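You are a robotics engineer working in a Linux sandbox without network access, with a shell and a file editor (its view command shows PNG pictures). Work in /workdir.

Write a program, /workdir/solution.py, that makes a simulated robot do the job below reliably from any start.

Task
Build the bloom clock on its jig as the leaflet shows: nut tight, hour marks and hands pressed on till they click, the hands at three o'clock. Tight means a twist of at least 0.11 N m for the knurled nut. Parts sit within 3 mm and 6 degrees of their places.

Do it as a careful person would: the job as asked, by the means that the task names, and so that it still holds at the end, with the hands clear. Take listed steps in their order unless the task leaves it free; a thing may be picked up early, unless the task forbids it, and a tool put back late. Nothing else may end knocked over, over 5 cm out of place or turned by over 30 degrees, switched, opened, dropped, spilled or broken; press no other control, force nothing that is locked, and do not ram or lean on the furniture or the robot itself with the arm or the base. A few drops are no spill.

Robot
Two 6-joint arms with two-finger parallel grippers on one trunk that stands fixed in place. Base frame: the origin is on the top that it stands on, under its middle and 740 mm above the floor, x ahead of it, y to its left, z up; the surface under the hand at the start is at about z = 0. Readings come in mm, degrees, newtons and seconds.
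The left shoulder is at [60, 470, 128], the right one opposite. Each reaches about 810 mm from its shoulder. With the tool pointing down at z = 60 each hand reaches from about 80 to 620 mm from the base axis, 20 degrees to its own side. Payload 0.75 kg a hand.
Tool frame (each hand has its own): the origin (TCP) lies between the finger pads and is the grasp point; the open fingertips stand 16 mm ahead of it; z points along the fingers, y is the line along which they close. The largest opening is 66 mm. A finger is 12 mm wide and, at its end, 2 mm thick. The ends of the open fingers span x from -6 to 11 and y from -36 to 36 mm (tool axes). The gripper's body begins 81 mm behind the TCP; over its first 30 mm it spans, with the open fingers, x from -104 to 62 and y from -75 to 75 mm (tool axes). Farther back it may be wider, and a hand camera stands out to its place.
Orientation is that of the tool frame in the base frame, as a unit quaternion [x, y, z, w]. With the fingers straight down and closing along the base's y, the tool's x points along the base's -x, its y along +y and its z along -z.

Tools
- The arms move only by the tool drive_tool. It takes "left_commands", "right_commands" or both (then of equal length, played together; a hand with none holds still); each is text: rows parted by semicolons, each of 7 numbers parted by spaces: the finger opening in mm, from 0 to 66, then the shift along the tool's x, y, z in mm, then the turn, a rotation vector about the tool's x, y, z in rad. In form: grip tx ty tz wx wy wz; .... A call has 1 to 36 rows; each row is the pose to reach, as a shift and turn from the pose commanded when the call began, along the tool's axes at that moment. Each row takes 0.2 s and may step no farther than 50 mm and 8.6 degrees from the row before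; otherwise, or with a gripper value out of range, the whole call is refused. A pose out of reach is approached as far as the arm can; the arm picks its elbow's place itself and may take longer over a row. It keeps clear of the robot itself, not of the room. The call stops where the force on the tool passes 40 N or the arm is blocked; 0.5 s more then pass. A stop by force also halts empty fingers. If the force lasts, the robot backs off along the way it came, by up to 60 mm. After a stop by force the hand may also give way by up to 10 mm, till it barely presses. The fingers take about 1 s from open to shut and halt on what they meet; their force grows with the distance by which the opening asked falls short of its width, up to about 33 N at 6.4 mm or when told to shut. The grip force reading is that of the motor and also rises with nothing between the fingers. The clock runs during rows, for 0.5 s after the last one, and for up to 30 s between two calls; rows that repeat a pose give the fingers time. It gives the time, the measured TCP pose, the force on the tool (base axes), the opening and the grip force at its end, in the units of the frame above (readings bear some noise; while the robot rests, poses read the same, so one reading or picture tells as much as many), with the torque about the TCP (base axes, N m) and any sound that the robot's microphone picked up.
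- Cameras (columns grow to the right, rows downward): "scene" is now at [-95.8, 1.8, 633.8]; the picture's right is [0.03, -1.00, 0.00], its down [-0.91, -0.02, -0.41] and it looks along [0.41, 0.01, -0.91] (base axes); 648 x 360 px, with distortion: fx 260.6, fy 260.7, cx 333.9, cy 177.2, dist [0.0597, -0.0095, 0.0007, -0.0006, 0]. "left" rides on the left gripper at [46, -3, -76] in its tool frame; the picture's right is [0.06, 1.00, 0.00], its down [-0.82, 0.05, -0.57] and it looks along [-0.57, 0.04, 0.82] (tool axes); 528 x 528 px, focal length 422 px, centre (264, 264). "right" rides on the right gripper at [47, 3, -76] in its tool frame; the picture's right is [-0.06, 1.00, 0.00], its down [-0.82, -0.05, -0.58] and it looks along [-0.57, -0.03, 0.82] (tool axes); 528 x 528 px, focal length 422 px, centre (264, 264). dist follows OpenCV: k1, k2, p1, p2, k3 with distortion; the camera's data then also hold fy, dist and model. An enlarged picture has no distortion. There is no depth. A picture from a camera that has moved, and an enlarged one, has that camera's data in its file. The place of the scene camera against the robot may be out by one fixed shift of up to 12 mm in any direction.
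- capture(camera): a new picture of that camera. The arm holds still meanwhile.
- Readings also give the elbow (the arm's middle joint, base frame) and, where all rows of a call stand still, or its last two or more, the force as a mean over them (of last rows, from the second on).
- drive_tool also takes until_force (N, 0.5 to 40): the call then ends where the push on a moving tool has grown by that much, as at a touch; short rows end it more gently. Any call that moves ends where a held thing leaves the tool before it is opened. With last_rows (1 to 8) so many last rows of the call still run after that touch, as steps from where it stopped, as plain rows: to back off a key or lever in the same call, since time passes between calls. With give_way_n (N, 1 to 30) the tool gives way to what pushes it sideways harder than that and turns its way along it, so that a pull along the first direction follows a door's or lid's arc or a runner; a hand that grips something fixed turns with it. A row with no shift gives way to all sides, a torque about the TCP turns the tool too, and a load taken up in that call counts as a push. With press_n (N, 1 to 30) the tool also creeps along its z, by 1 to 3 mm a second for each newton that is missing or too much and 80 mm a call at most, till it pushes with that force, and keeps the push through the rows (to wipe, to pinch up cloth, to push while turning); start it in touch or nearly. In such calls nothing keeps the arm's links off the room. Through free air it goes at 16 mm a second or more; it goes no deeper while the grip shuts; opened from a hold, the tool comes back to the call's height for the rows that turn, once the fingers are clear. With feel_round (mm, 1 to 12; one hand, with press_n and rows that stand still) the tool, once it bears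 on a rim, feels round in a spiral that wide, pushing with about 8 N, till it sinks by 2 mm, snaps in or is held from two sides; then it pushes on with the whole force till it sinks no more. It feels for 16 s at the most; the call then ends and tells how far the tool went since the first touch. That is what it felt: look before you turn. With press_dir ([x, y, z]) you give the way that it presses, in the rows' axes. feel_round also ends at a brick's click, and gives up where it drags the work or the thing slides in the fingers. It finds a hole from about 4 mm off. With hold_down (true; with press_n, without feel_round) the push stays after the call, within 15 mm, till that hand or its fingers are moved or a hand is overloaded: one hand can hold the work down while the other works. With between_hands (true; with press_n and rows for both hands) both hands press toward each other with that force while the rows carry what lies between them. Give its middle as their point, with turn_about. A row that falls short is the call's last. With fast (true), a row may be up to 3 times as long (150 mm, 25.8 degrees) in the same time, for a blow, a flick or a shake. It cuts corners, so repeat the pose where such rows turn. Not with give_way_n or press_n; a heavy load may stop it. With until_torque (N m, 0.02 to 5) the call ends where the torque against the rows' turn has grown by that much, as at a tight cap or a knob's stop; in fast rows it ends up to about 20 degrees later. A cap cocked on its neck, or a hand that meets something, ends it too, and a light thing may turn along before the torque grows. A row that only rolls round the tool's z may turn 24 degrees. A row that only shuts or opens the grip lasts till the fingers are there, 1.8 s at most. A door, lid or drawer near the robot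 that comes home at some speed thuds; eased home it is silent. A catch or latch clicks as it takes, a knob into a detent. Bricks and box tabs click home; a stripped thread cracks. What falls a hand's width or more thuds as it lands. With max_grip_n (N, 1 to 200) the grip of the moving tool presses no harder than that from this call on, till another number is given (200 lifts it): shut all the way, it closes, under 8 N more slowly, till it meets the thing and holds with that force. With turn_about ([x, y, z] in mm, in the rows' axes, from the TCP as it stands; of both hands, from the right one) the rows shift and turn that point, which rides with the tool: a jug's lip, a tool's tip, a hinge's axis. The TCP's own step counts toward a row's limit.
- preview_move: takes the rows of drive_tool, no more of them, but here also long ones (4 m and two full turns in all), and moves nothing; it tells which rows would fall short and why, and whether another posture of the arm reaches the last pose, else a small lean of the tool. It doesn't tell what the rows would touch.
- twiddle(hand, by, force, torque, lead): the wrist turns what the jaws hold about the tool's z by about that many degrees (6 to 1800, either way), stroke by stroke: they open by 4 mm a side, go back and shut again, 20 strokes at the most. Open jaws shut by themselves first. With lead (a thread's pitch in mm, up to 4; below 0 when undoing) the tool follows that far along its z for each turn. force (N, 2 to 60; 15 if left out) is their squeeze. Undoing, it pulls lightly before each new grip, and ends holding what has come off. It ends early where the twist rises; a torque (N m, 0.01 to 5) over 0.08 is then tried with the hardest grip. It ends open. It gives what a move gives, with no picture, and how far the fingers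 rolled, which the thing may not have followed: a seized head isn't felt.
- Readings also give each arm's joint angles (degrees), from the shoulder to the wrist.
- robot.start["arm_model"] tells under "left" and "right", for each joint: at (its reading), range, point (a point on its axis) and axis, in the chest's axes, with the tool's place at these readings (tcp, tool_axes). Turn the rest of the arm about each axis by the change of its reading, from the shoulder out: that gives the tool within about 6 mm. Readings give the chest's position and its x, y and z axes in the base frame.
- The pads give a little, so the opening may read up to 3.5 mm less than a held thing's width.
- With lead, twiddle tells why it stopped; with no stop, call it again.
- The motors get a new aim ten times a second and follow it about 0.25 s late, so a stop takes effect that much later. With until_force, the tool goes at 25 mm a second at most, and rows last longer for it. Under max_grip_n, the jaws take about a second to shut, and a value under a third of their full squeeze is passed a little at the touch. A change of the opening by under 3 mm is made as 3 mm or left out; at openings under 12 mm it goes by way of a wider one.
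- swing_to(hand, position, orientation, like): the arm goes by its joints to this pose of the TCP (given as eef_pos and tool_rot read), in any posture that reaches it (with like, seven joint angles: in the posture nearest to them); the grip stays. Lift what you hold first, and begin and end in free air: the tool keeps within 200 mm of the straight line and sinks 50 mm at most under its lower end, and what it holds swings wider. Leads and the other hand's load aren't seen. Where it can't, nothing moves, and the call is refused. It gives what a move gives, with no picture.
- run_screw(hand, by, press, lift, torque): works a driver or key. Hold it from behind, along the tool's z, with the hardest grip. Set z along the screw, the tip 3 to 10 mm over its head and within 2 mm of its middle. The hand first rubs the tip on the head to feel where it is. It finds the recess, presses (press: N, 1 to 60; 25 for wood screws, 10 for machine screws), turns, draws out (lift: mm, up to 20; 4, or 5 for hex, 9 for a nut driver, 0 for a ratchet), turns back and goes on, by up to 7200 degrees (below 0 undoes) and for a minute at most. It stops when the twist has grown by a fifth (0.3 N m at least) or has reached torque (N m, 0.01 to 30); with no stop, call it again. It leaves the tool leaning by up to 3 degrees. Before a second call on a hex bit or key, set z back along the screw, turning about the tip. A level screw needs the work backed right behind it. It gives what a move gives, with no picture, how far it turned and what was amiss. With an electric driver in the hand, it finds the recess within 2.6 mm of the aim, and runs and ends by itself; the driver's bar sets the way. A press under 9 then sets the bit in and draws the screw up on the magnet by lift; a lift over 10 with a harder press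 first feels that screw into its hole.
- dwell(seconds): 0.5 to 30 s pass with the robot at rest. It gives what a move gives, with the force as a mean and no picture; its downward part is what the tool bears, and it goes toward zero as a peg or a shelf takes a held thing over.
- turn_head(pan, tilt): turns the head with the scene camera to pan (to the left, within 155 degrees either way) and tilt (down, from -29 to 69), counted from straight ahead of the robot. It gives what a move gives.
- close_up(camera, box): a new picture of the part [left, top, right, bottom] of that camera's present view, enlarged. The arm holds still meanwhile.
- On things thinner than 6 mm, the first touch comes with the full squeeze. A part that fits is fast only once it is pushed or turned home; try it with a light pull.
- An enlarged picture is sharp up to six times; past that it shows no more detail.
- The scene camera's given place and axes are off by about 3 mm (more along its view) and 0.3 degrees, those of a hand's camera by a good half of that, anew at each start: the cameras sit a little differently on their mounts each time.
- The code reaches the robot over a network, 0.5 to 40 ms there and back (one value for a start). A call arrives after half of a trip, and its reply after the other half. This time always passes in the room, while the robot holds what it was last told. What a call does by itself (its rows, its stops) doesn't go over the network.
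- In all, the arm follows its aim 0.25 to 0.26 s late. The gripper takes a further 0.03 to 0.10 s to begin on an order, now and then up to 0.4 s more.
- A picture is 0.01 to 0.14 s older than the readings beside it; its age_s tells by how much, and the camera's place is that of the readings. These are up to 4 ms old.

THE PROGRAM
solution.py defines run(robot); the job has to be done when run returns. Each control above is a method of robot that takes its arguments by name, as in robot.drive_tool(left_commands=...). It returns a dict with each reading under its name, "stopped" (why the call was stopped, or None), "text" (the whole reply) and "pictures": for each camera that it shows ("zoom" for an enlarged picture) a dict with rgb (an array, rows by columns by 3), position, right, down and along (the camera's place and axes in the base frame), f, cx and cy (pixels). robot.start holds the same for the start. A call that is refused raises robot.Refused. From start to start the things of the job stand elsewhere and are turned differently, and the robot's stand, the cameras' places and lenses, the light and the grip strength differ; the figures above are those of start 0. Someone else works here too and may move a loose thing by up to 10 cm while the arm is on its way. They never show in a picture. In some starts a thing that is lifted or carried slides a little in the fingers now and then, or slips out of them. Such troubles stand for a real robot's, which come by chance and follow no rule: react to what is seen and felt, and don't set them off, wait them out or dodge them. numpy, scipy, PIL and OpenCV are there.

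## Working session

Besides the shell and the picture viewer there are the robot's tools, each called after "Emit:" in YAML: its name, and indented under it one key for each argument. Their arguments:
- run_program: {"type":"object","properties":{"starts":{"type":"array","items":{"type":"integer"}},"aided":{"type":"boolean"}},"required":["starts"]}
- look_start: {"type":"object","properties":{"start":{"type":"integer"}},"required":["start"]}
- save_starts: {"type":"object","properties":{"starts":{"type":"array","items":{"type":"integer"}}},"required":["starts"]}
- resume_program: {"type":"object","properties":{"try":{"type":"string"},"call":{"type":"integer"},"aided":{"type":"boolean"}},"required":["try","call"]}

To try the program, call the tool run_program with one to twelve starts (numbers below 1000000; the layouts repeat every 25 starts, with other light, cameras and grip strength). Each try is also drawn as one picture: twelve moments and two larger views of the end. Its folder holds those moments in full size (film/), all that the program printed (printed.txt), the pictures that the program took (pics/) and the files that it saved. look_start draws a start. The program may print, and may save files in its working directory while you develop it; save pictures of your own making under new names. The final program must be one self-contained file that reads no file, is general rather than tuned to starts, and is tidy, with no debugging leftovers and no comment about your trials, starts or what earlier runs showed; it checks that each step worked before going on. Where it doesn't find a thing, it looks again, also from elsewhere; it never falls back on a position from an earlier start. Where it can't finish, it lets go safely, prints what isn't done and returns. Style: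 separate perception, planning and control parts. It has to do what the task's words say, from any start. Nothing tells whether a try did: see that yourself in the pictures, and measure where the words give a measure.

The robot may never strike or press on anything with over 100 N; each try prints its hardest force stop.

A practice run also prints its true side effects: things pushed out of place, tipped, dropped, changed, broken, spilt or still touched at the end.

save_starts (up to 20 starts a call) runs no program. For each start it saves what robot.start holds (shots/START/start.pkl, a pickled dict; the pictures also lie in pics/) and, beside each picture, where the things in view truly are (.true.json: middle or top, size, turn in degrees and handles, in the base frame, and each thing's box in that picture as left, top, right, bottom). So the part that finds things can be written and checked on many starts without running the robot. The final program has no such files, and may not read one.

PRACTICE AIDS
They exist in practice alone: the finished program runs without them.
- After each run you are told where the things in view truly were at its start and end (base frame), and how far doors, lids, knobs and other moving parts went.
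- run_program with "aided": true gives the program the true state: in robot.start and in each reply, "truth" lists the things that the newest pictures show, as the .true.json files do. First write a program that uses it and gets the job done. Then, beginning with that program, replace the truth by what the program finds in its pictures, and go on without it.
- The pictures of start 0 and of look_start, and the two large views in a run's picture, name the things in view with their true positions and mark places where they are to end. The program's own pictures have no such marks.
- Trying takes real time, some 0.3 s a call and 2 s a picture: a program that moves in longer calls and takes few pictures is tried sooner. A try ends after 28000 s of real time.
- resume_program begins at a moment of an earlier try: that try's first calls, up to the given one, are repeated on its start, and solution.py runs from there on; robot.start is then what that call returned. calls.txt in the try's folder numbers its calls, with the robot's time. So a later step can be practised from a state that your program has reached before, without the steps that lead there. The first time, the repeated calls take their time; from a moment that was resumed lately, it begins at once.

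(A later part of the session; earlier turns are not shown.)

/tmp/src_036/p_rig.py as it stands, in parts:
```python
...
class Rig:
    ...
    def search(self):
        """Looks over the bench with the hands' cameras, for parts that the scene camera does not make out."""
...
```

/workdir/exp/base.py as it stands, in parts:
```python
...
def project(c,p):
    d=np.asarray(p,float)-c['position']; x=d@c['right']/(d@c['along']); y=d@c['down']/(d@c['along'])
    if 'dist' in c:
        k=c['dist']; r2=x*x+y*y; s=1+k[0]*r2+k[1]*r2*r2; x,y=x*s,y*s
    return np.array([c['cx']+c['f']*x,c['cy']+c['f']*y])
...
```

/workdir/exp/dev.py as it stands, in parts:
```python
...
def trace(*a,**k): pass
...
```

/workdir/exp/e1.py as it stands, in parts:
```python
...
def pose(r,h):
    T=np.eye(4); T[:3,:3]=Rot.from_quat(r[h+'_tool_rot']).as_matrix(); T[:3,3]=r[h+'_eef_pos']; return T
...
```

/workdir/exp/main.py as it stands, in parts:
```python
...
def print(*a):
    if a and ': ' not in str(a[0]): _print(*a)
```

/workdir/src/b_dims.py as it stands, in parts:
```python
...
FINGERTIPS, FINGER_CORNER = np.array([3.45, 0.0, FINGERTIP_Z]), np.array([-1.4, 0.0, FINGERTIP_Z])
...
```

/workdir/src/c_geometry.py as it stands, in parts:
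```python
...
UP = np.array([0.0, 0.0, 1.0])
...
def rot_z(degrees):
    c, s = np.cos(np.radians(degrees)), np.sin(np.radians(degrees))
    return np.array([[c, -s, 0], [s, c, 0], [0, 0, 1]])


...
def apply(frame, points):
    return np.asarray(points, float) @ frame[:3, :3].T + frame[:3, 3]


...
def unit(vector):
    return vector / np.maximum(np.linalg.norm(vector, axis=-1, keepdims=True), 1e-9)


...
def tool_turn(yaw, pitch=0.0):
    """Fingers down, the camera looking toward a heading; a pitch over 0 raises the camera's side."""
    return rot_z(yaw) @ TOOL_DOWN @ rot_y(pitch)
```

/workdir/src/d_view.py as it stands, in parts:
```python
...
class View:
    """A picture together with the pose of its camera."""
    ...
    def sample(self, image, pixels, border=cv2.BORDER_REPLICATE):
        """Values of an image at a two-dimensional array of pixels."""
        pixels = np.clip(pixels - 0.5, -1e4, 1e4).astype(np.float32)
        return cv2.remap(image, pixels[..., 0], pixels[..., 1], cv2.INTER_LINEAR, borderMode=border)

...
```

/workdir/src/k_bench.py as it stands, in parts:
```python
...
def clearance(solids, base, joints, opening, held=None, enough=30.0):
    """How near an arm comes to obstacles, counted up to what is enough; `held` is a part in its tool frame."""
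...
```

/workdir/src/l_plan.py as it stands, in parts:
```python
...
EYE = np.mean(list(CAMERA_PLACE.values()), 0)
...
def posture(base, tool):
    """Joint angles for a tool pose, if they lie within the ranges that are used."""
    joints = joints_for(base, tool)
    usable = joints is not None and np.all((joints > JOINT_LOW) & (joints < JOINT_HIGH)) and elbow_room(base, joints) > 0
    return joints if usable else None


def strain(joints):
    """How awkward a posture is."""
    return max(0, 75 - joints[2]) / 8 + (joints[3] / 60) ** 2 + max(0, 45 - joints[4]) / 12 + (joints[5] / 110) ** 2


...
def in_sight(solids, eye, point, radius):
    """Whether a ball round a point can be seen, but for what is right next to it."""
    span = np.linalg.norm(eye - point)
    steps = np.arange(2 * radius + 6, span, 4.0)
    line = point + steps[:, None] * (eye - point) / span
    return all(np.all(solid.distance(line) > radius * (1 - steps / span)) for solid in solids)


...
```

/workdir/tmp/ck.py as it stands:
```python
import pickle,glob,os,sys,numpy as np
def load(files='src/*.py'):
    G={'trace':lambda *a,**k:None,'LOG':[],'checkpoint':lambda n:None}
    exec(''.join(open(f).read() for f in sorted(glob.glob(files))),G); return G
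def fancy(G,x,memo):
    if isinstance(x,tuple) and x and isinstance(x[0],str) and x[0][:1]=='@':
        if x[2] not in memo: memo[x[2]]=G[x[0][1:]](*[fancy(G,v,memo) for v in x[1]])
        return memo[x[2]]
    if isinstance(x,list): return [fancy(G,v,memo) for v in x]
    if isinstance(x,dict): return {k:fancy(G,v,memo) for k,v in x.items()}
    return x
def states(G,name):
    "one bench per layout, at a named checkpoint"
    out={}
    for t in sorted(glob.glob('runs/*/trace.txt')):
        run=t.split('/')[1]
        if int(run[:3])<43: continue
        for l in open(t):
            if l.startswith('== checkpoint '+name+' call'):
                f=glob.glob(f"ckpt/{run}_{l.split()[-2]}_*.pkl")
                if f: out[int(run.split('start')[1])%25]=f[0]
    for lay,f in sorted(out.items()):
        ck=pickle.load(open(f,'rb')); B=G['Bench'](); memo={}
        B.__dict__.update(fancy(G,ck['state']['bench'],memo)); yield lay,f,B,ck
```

View /workdir/tmp/a.png

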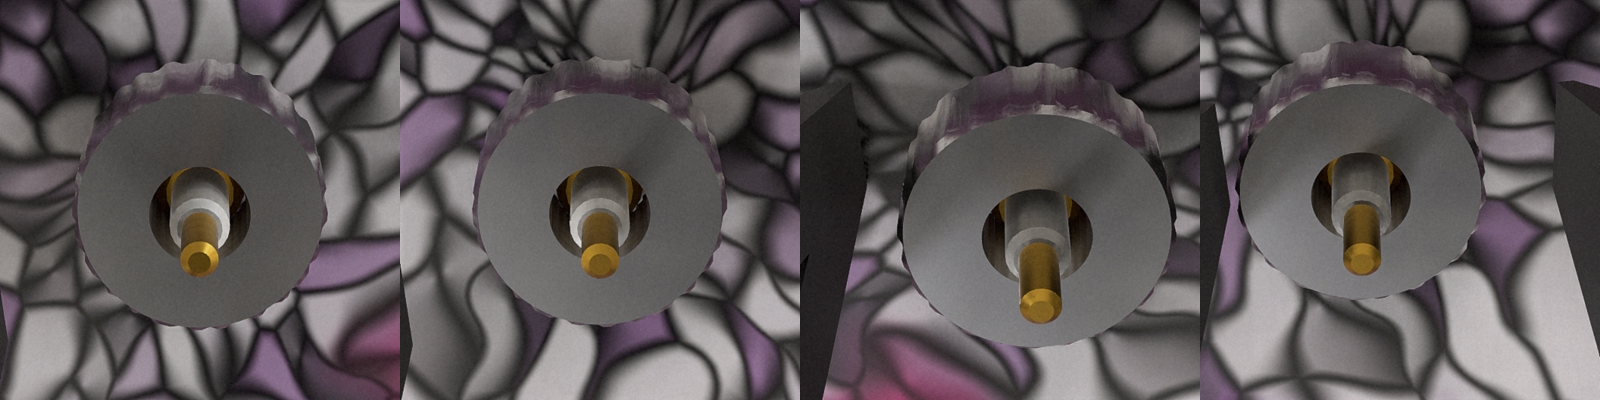

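```bash
cd /workdir; cat > tmp/nutstat.py <<'E'
import glob,re,numpy as np
n=0
for t in sorted(glob.glob('runs/*/trace.txt')):
    run=t.split('/')[1]
    if int(run[:3])<43: continue
    L=open(t).read().split('\n')
    i=[k for k,l in enumerate(L) if l.startswith('== checkpoint nut')]
    if not i: continue
    ev=[]
    for l in L[i[0]+1:]:
        if l.startswith('== checkpoint tight'): break
        w=l.split()
        if len(w)<3: continue
        if w[2]=='nut':
            m=re.search(r'nut nut \[\s*(\S+)\s+(\S+)\s+(\S+?)\s*\] tilt (\S+)',l); ev.append(f'{float(m[3]):.1f}' if m else 'NONE')
        elif w[2]=='met': ev.append('MET'+w[3][2:])
        elif w[2]=='square': ev.append('sq'+w[3][4:])
        elif w[2]=='TROUBLE': ev.append('TR')
        elif w[2]=='set': ev.append('SETBACK')
    n+=1
    sq=[abs(float(e[2:])) for e in ev if e.startswith('sq')]
    print(run,'*' if sq and max(sq)>8 else ' ',' '.join(ev)[:170])
print(n)
E
python3 tmp/nutstat.py
```

```text
043_start0   71.3 70.5 69.3 68.6 67.7 67.1 sq-2.28 sq0.57 66.1 65.2 MET-0.07
043_start10   71.2 70.3 69.3 68.5 67.8 67.0 sq-0.41 66.1 65.2 MET0.03
043_start11   71.2 70.2 69.5 68.5 67.7 66.7 sq1.44 65.9 65.2 MET-0.08
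043_start12   71.6 70.6 69.7 68.9 67.9 67.1 sq-0.15 66.3 65.5 MET0.37
043_start13   71.0 70.2 69.3 68.6 67.4 66.9 sq0.84 65.9 64.9 MET-0.27
043_start2   71.3 70.3 69.4 68.5 67.9 67.2 sq2.73 66.0 65.2 MET-0.02
043_start8 * 70.7 69.9 69.1 68.2 67.2 sq-22.95 TR sq-1.18 66.6 65.4 64.5 MET-0.66
043_start9   70.8 69.8 69.0 68.5 67.4 66.7 sq-0.4 66.1 65.0 MET-0.14
044_start14   71.3 70.4 69.5 68.7 67.9 67.1 sq-7.82 sq0.02 66.2 65.8 MET0.54 sq-1.31 sq6.69 65.5 sq0.51 65.6 MET0.17 sq-0.71
044_start16 * 71.0 70.2 69.2 68.6 67.6 67.0 sq7.81 sq-0.23 66.0 65.0 64.8 64.8 64.8 MET-0.87 sq-0.12 sq-8.12 64.8 sq0.22 65.0 MET-0.5 sq0.03
044_start17   71.2 70.1 69.3 68.5 67.5 66.7 sq-0.47 65.9 65.0 MET-0.23 sq-0.31
044_start18 * 71.2 70.1 69.0 68.3 67.3 66.9 sq-8.01 sq0.28 66.0 65.0 64.5 64.8 64.8 MET-0.81 sq0.18 sq8.18 64.9 sq-0.48 64.8 MET-0.7 sq0.39
044_start19   71.2 70.2 69.6 68.4 67.7 66.9 sq0.87 66.1 65.1 MET-0.11 sq0.63
046_start26   71.2 70.1 69.1 68.6 67.8 67.0 sq0.62 66.4 65.5 MET0.25 sq0.46
046_start28   71.3 70.3 69.7 68.7 68.0 66.9 sq4.02 sq0.21 66.3 65.5 MET0.28 sq0.14
046_start29   71.1 70.1 MET4.66 72.5 73.2 72.3 68.2 66.6 sq-5.04 sq0.18 65.9 64.9 MET-0.1 sq-1.57
046_start31   71.4 70.3 69.8 68.6 67.7 66.8 sq-0.67 66.3 65.4 MET0.2 sq-0.5
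046_start32   71.1 70.3 69.4 68.5 67.7 67.0 sq0.18 66.1 65.1 MET-0.06 sq-0.82
046_start39   71.0 70.1 69.1 68.4 67.8 66.5 sq-0.37 65.8 65.2 MET-0.04 sq-1.79
046_start40   71.2 70.5 69.5 68.8 67.8 66.9 sq-0.34 66.3 65.2 MET0.07 sq-1.44
046_start41 * 70.9 70.0 69.0 68.3 67.5 66.6 sq12.41 sq-0.1 65.9 64.8 MET-0.36 sq-0.11
046_start42   71.4 70.3 69.8 68.8 68.0 67.0 sq0.34 66.1 65.6 MET0.38 sq-0.4
046_start43 * 70.9 69.8 69.1 68.0 67.5 66.5 sq12.39 sq0.17 65.8 65.1 MET-0.08 sq-0.81
046_start44   71.1 70.2 69.3 68.7 67.5 66.8 sq-3.55 sq0.42 65.8 64.9 MET-0.28 sq-0.06
047_start50   71.3 70.5 69.8 68.8 67.9 67.0 sq-1.94 66.3 65.3 MET0.1 sq-2.2
047_start52   71.1 70.4 69.2 68.4 67.9 66.8 sq0.15 66.0 65.2 MET0.05 sq-1.14
047_start55   71.1 70.2 69.4 68.5 67.8 66.9 sq0.86 66.1 65.0 MET-0.24 sq0.58
047_start58 * 71.0 70.2 69.3 68.6 67.7 66.8 sq-0.62 65.8 65.2 MET-0.04 sq-33.96 65.1 sq0.13 65.3 MET-0.2 sq-0.84
047_start59   70.9 69.8 69.0 68.1 67.4 66.7 sq-0.39 65.8 64.7 MET-0.45 sq-1.5
047_start60   71.1 70.3 69.3 68.4 67.6 66.8 sq-0.32 65.8 65.2 MET0.0 sq-1.65
047_start61   71.4 70.5 69.5 68.5 68.0 67.0 sq-0.74 66.1 65.5 MET0.23 sq-2.22
047_start62   71.3 70.3 69.5 68.7 67.8 67.3 66.3 sq-1.32 65.3 MET0.18 sq-1.81
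047_start63   71.1 70.1 69.5 68.6 67.6 66.8 sq-0.89 66.1 65.1 MET-0.06 sq-1.94
047_start76   71.5 70.5 69.4 68.7 67.9 67.0 sq0.38 66.2 65.3 MET0.16 sq-0.56
047_start78   71.4 70.5 69.8 68.9 68.0 67.3 66.4 sq1.04 65.4 MET0.25 sq-0.09
047_start80   71.1 70.1 69.3 68.6 67.4 66.7 sq-4.5 sq0.24 65.8 64.8 MET-0.41 sq-0.88
050_start51   71.3 70.0 69.6 68.6 67.9 67.0 sq-0.18 66.3 65.4 MET0.24 sq-0.94
050_start53   71.4 70.5 MET5.37 73.9 69.9 68.8 67.8 67.2 sq0.64 66.3 65.5 MET0.36 sq0.27
050_start54   71.2 70.2 69.4 68.6 67.8 66.9 sq-0.42 65.9 65.2 MET0.03 sq-2.1
050_start56   71.6 70.5 69.7 68.9 67.8 67.1 sq-1.33 66.3 65.5 MET0.29 sq-2.54
050_start57   71.6 70.5 69.6 69.0 68.0 66.9 sq-0.54 66.3 65.3 MET0.1 sq-0.68
050_start64   71.0 70.1 69.2 68.4 67.6 66.8 sq1.19 65.8 65.4 MET0.24 sq-0.15
050_start65   71.0 70.4 69.6 68.5 67.5 66.9 sq5.49 sq0.33 66.2 65.3 MET0.08 sq-0.48
050_start66   70.9 69.8 69.3 68.4 67.3 66.9 sq2.5 sq0.94 66.2 65.1 MET-0.14 sq0.63
050_start67   71.3 70.3 69.5 68.5 67.9 66.8 sq2.05 sq-0.36 66.0 65.3 MET0.07 sq-0.68
050_start68   70.9 70.2 69.5 68.5 67.5 66.8 sq6.02 sq-0.01 66.0 65.1 MET-0.07 sq-1.21
050_start69   71.1 70.1 69.1 68.6 67.8 66.8 sq-2.97 sq-0.04 66.2 65.0 MET-0.19 sq-0.88
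050_start75   71.4 70.5 69.6 68.8 68.0 67.0 sq-0.47 66.3 65.5 MET0.26 sq-1.2
064_start109   71.2 70.0 SETBACK MET4.98 70.1 69.1 68.5 SETBACK MET3.42 68.7 67.8 66.8 sq0.06 66.0 65.1 MET-0.19 sq-0.67
064_start116   71.2 70.0 SETBACK MET4.95 70.0 69.0 68.3 SETBACK MET3.28 68.6 67.8 66.7 sq-0.99 66.1 65.2 MET-0.15 sq-1.64
066_start119   71.1 70.1 69.2 68.6 67.7 66.7
067_start116   71.2 70.1 69.3 68.4 67.4 66.8 65.8 64.9 MET1.65 sq-1.46
067_start119 * 71.2 70.4 69.4 68.8 67.7 67.0 66.1 65.4 MET2.11 sq8.05 65.1 sq0.05 65.7 MET2.05 sq-0.33
069_start107   71.6 70.6 69.4 68.9 67.9 67.0 sq-1.84 66.0 65.2 MET0.05 sq-3.16 65.4 sq0.44 65.8 MET0.33 sq-0.99
069_start132   71.3 70.1 69.5 68.7 67.7 66.9 sq-0.26 66.1 65.3 MET0.15 sq-1.05
069_start135   71.3 70.2 69.5 68.6 67.7 66.9 sq-1.42 66.3 65.2 MET-0.0 sq-1.79
069_start138   70.9 70.1 69.4 68.5 67.5 66.7 sq-0.76 65.9 65.1 MET-0.1 sq-1.84
071_start132   71.1 70.2 69.4 68.8 67.6 66.8 sq1.18 65.9 65.2 MET0.09 sq1.01
071_start146   71.5 70.5 69.7 68.9 68.0 67.1 sq7.3 sq-0.02 66.3 65.4 MET0.23 sq-0.82
071_start150   71.4 70.5 69.7 68.9 68.2 67.0 sq-1.15 66.2 65.6 MET0.36 sq-1.86
071_start157   71.2 70.3 69.5 68.5 67.8 66.7 sq-0.24 66.0 65.2 MET0.06 sq-0.76
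073_start146   71.5 70.3 69.6 68.7 67.7 66.8 sq0.91 66.0 65.3 MET0.15 sq1.17
073_start163   71.0 69.9 69.0 68.3 67.6 66.7 sq-1.21 65.8 65.0 MET-0.24 sq-2.48
073_start164   71.1 70.2 69.2 68.6 67.6 66.7 sq0.43 66.0 65.0 MET-0.19 sq-0.87
073_start171   71.4 70.4 69.6 68.6 67.8 66.9 sq-0.56 66.2 65.2 MET-0.06 sq-1.06
073_start173   71.3 70.1 69.4 68.5 67.6 66.7 sq-1.06 66.3 65.2 MET0.05 sq-0.93
073_start176   70.9 70.4 69.3 68.6 67.7 66.5 sq1.02 66.1 65.0 MET-0.15 sq0.92
078_start16 * 71.2 MET6.01 74.2 70.2 69.2 68.2 67.5 66.6 sq35.35 sq-0.24 65.9 65.0 MET-0.11 sq-2.33
078_start3   71.3 70.1 69.5 68.7 67.7 66.9 sq-0.53 66.0 65.2 MET-0.0 sq-0.78
078_start6 * 71.3 70.4 69.8 68.7 68.0 67.1 sq-8.1 sq0.28 66.0 65.4 MET0.24 sq-4.06 65.4 sq1.01 65.7 MET0.27 sq-5.87 64.9 sq-0.54 65.8 MET0.24 sq-6.59 65.2 sq-0.89 65.6 MET0.13 TR sq-1
078_start8   70.9 69.8 69.2 68.3 67.6 66.6 sq-5.55 sq0.17 65.8 65.0 MET-0.22 sq-2.49
71
```

```bash
cd /workdir; cat > tmp/sv.py <<'E'
import sys; sys.path.insert(0,'tmp')
from ck import *
from PIL import Image
G=load(); globals().update({k:v for k,v in G.items() if not k.startswith('__')})
def views(d,tag='side'):
    out=[]
    for f in sorted(glob.glob(d+'/v*.pkl')):
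        x=pickle.load(open(f,'rb'))
        if x[0]==tag:
            v=View.__new__(View); v.__dict__.update(x[1]); v.rgb=v.rgb.astype(np.float32); out.append((v,x[3],x[4]))
    return out
def strip(v,jig,half=50,lo=30,hi=60,per=5):
    c=apply(jig,46*UP); fw=unit((c-v.eye)*[1,1,0]); rt=np.cross(fw,UP)
    a,z=np.meshgrid(np.arange(-half,half,1/per),np.arange(hi,lo,-1/per))
    P=c*[1,1,0]+a[...,None]*rt+z[...,None]*UP
    return v.sample(v.rgb,v.project(P)),P
if __name__=='__main__':
    rows=[]
    V={d:views('runs/078_start%d'%d) for d in (3,16,8,6)}
    for k in range(6):
        rows.append(np.concatenate([np.pad(strip(V[d][k][0],V[d][k][1]['jig'],lo=26,hi=56,per=4.8)[0],((2,2),(2,2),(0,0))) for d in V],1))
    im=np.concatenate(rows,0); im=255*(np.clip(im/110,0,1))**0.7
    Image.fromarray(im.astype(np.uint8)).save('tmp/a.png')
E
python3 tmp/sv.py
```

```text
(no output)
```

View /workdir/tmp/a.png

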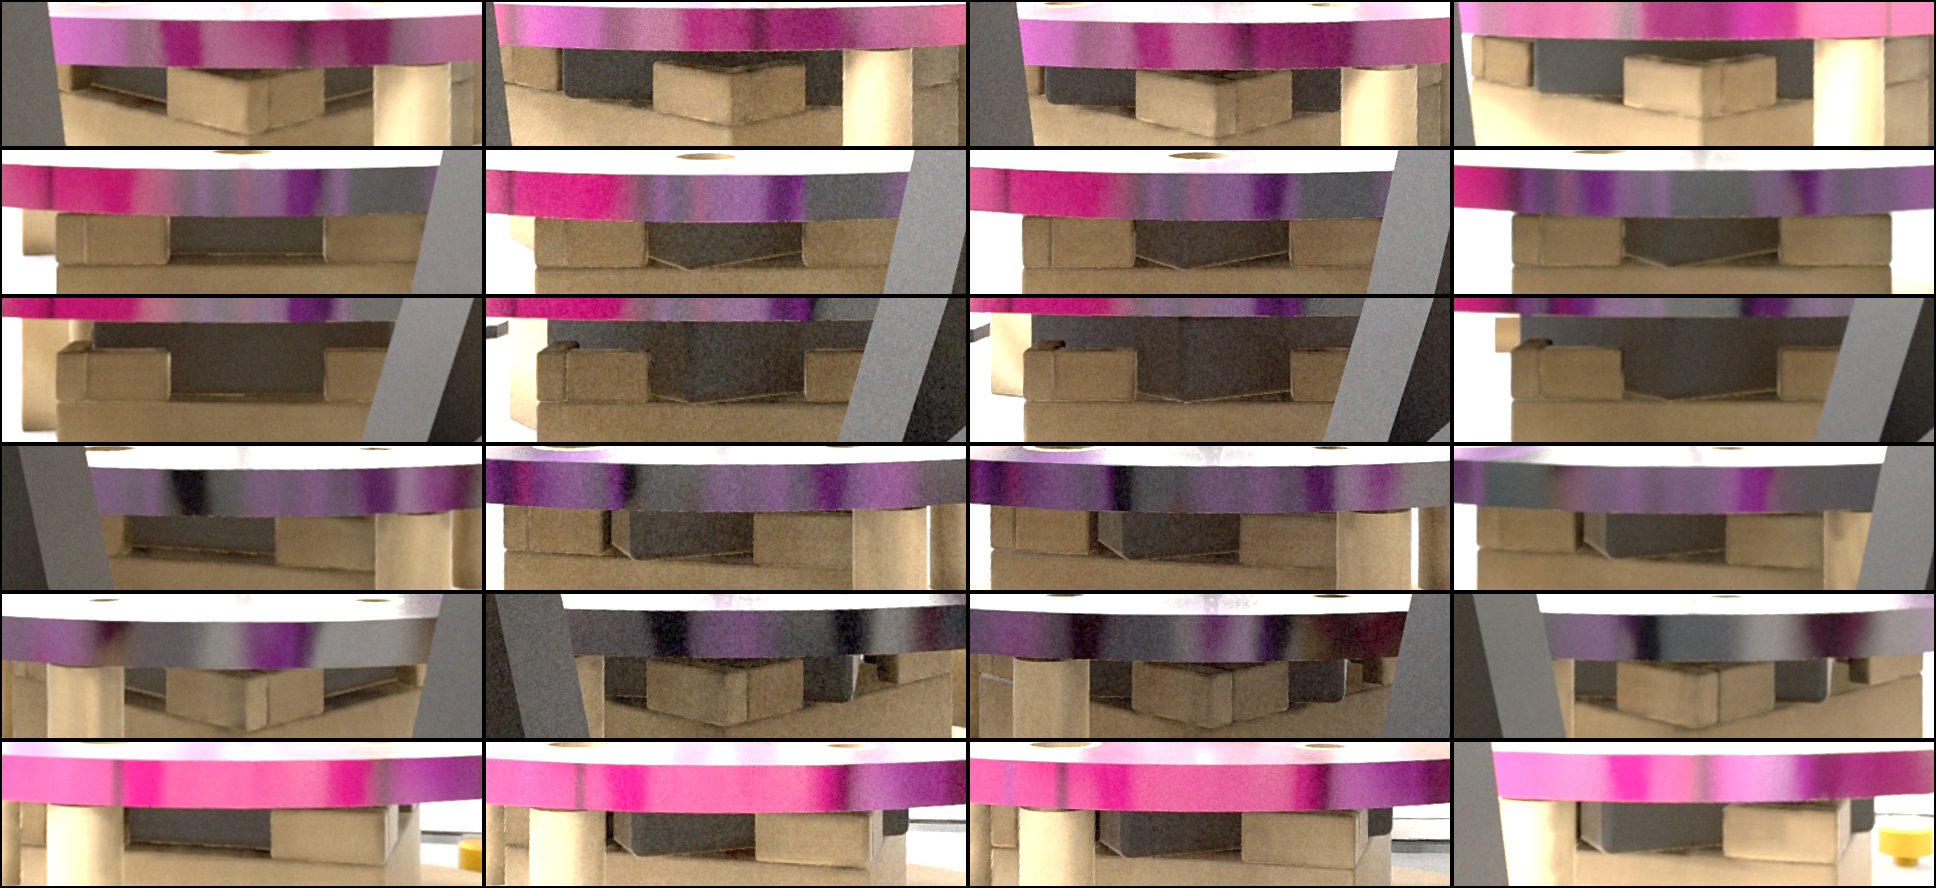

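```bash
cd /workdir; cat > tmp/low.py <<'E'
import sys,time; sys.path.insert(0,'tmp')
from ck import *
G=load(); globals().update({k:v for k,v in G.items() if not k.startswith('__')})
def low_looks(bench,base,target):
    solids=bench.solids()
    others=[s for s in solids if s.distance(target[None])[0]>85]
    good=[]
    for bearing,distance,pitch in product([b+d for b in (0,90,180,270) for d in (-10,0,10)],(220,260,300,350),(-30,-38,-46,-54)):
        eye=target*[1,1,0]+rot_z(bearing)@[-distance,0,53+6/90*distance]
        turn=tool_turn(bearing,pitch); tool=pose(eye-turn@EYE,turn)
        j=posture(base,tool)
        if j is not None and in_sight(others,eye,target,6):
            c=clearance(solids,base,j,66)
            if c>12: good.append((strain(j),bearing,distance,pitch,round(c),round(apply(tool,FINGERTIPS)[2])))
    return sorted(good)
for lay,f,B,ck in states(G,'tightening the nut'):
    tg=apply(B.jig,52*UP); line=f'{lay:2d} jig {B.jig[:2,3].round()}'
    for side,base in zip(('L','R'),B.bases):
        good=low_looks(B,base,tg); line+=f' | {side} {len(good)} {sorted({o[1] for o in good})} '+(f'best {good[0][0]:.1f} {good[0][1:]}' if good else '')
    print(line,flush=True)
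E
python3 tmp/low.py
```

```text
 0 jig [309. -57.] | L 8 [260] best 1.3 (260, 350, -30, 16, 18) | R 28 [10, 80, 90, 100] best 1.8 (10, 220, -38, 17, 22)
 1 jig [313. -62.] | L 23 [260, 270] best 1.2 (260, 300, -30, 12, 15) | R 29 [10, 80, 90, 100] best 1.8 (10, 220, -38, 18, 22)
 2 jig [312. -62.] | L 0 []  | R 30 [10, 80, 90, 100] best 1.8 (10, 220, -38, 18, 22)
 3 jig [358. -59.] | L 7 [260, 270, 280] best 1.2 (260, 350, -30, 16, 18) | R 31 [10, 80, 90, 100] best 1.7 (10, 220, -38, 18, 22)
 4 jig [310. -59.] | L 4 [280] best 2.8 (280, 350, -30, 16, 18) | R 35 [10, 80, 90, 100] best 1.9 (100, 220, -38, 17, 22)
 5 jig [311. -61.] | L 11 [260, 270, 280] best 1.3 (260, 350, -30, 16, 18) | R 27 [10, 80, 90, 100] best 1.8 (10, 220, -38, 14, 22)
 6 jig [ 358. -107.] | L 7 [280] best 2.7 (280, 220, -38, 18, 22) | R 45 [0, 10, 80, 90, 100] best 1.5 (10, 300, -30, 12, 15)
 7 jig [ 357. -109.] | L 12 [260, 270, 280] best 1.1 (260, 350, -30, 16, 18) | R 46 [0, 10, 80, 90, 100] best 1.5 (10, 300, -30, 12, 15)
 8 jig [303. -63.] | L 6 [260] best 2.0 (260, 220, -38, 18, 22) | R 25 [80, 90, 100] best 2.2 (100, 350, -46, 17, 43)
 9 jig [314. -58.] | L 0 []  | R 28 [10, 80, 90, 100] best 1.7 (10, 220, -38, 18, 22)
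10 jig [ 365. -108.] | L 7 [260] best 1.1 (260, 350, -30, 16, 18) | R 46 [0, 10, 80, 90, 100] best 1.5 (10, 300, -30, 12, 15)
11 jig [ 366. -111.] | L 12 [260, 270, 280] best 1.1 (260, 350, -30, 16, 18) | R 49 [-10, 0, 10, 80, 90, 100] best 1.5 (0, 300, -30, 12, 15)
12 jig [353. -59.] | L 0 []  | R 31 [10, 80, 90, 100] best 1.7 (10, 220, -38, 18, 22)
13 jig [356. -61.] | L 12 [260, 270, 280] best 1.2 (260, 350, -30, 16, 18) | R 34 [10, 80, 90, 100] best 1.7 (100, 220, -38, 18, 22)
14 jig [355. -58.] | L 10 [260, 270, 280] best 1.2 (260, 350, -30, 16, 18) | R 33 [10, 80, 90, 100] best 1.7 (10, 220, -38, 18, 22)
15 jig [311. -60.] | L 5 [280] best 2.8 (280, 350, -30, 16, 18) | R 28 [10, 80, 90, 100] best 1.8 (10, 220, -38, 18, 22)
16 jig [307. -62.] | L 12 [260, 270, 280] best 1.3 (260, 350, -30, 16, 18) | R 27 [10, 80, 90, 100] best 1.8 (10, 220, -38, 16, 22)
17 jig [313. -63.] | L 21 [260, 270] best 1.2 (260, 300, -30, 12, 15) | R 28 [10, 80, 90, 100] best 2.0 (90, 350, -38, 15, 30)
18 jig [350. -60.] | L 19 [260, 270] best 1.1 (260, 300, -30, 12, 15) | R 32 [10, 80, 90, 100] best 1.7 (10, 220, -38, 18, 22)
19 jig [309. -63.] | L 20 [260, 270] best 1.3 (260, 300, -30, 12, 15) | R 29 [10, 80, 90, 100] best 1.8 (10, 220, -38, 18, 22)
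21 jig [305. -59.] | L 10 [260, 270, 280] best 1.3 (260, 350, -30, 16, 18) | R 27 [10, 80, 90, 100] best 1.8 (10, 220, -38, 13, 22)
23 jig [ 353. -110.] | L 5 [260] best 1.1 (260, 350, -30, 16, 18) | R 46 [0, 10, 80, 90, 100] best 1.5 (10, 300, -30, 12, 15)
```

```bash
cd /workdir; grep -n "^def squared" -A14 src/*.py | cut -d- -f3- ; grep -n "^def width_of" -A8 src/*.py | cut -d- -f3-; grep -n "^RELEASE\|^HOVER" src/*.py; cat sub.py; cat src/a_head.py; sed -n 105,140p src/c_geometry.py
```

```text
src/l_transfer.py:25:def squared(held):
    """A round part in the tool frame, turned about its axis so that its y lies across the fingers."""
    if held.kind not in ROUND:
        return held
    return Part(held.kind, held.frame @ pose(rotation=rot_z(heading(held.frame[1]) - 90)))


def spins_of(frame):
    """The turns about a levelled frame's axis at which the fingers close about level."""
    return range(0, 360, 15) if abs(frame[2, 2]) > 0.8 else (0, 180)


def equivalents(kind, frame):
    """The frames in which a part would sit the same."""
    spins = spins_of(frame) if kind in ROUND else range(0, 360, 90 if kind == "movement" else 360)
src/l_transfer.py:20:def width_of(held):
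    """How wide a part in the tool frame is between the fingers."""
    return np.ptp(round_corners(held)[:, 1])


def squared(held):
    """A round part in the tool frame, turned about its axis so that its y lies across the fingers."""
    if held.kind not in ROUND:
        return held
src/l_transfer.py:9:HOVER = 28.0
src/l_transfer.py:10:RELEASE = 8.0
def sub(f,a,b,n=1):
    f=f if '/' in f else 'src/'+f+'.py'
    s=open(f).read(); assert a in s,(f,a); open(f,'w').write(s.replace(a,b) if n==0 else s.replace(a,b,n))
def between(f,a,b,new):
    f=f if '/' in f else 'src/'+f+'.py'
    s=open(f).read(); i=s.index(a); j=s.index(b,i) if b else len(s); open(f,'w').write(s[:i]+new+s[j:])
"""Builds the bloom clock on its jig.

Lengths are in mm, angles in degrees, forces in N. Poses are 4 x 4 matrices in the base frame.
The parts of this file: dimensions, geometry, perception, calibration, planning, control, the job.
"""
from collections import namedtuple
from contextlib import suppress
from functools import lru_cache, partial
from heapq import heapify, heappop, heappush
from itertools import cycle, islice, product

import cv2
import numpy as np
from scipy.optimize import least_squares
from scipy.spatial import ConvexHull
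from scipy.spatial.transform import Rotation
def height_of(kind):
    return PIECES[kind][-1][-1][1]


def middle_of(part):
    return apply(part.frame, GRIPS[part.kind].middle * UP)


def tilt_of(frame):
    return angle_between(frame[:3, 2], UP)


def levelled(part):
    """A round part's frame, turned about its axis so that its y is level; other parts stay as they are."""
    if part.kind not in ROUND:
        return part
    return Part(part.kind, pose(part.frame[:3, 3], rot_z(heading(part.frame[:3, 2])) @ rot_y(tilt_of(part.frame))))


def family(kind):
    return kind.split()[-1]


def same_part(one, other):
    return family(one.kind) == family(other.kind) and flat_distance(middle_of(one), middle_of(other)) < 8


def off_the_hour(part, seat):
    """By how many degrees a clock hand points past the way that its seat does; a round part never does."""
    return abs(wrap(heading(part.frame[:3, 0]) - heading(seat[:3, 0]))) if part.kind in BLADE_LENGTH else 0.0


def backed(tool, distance):
    return tool @ pose([0, 0, -distance])
```

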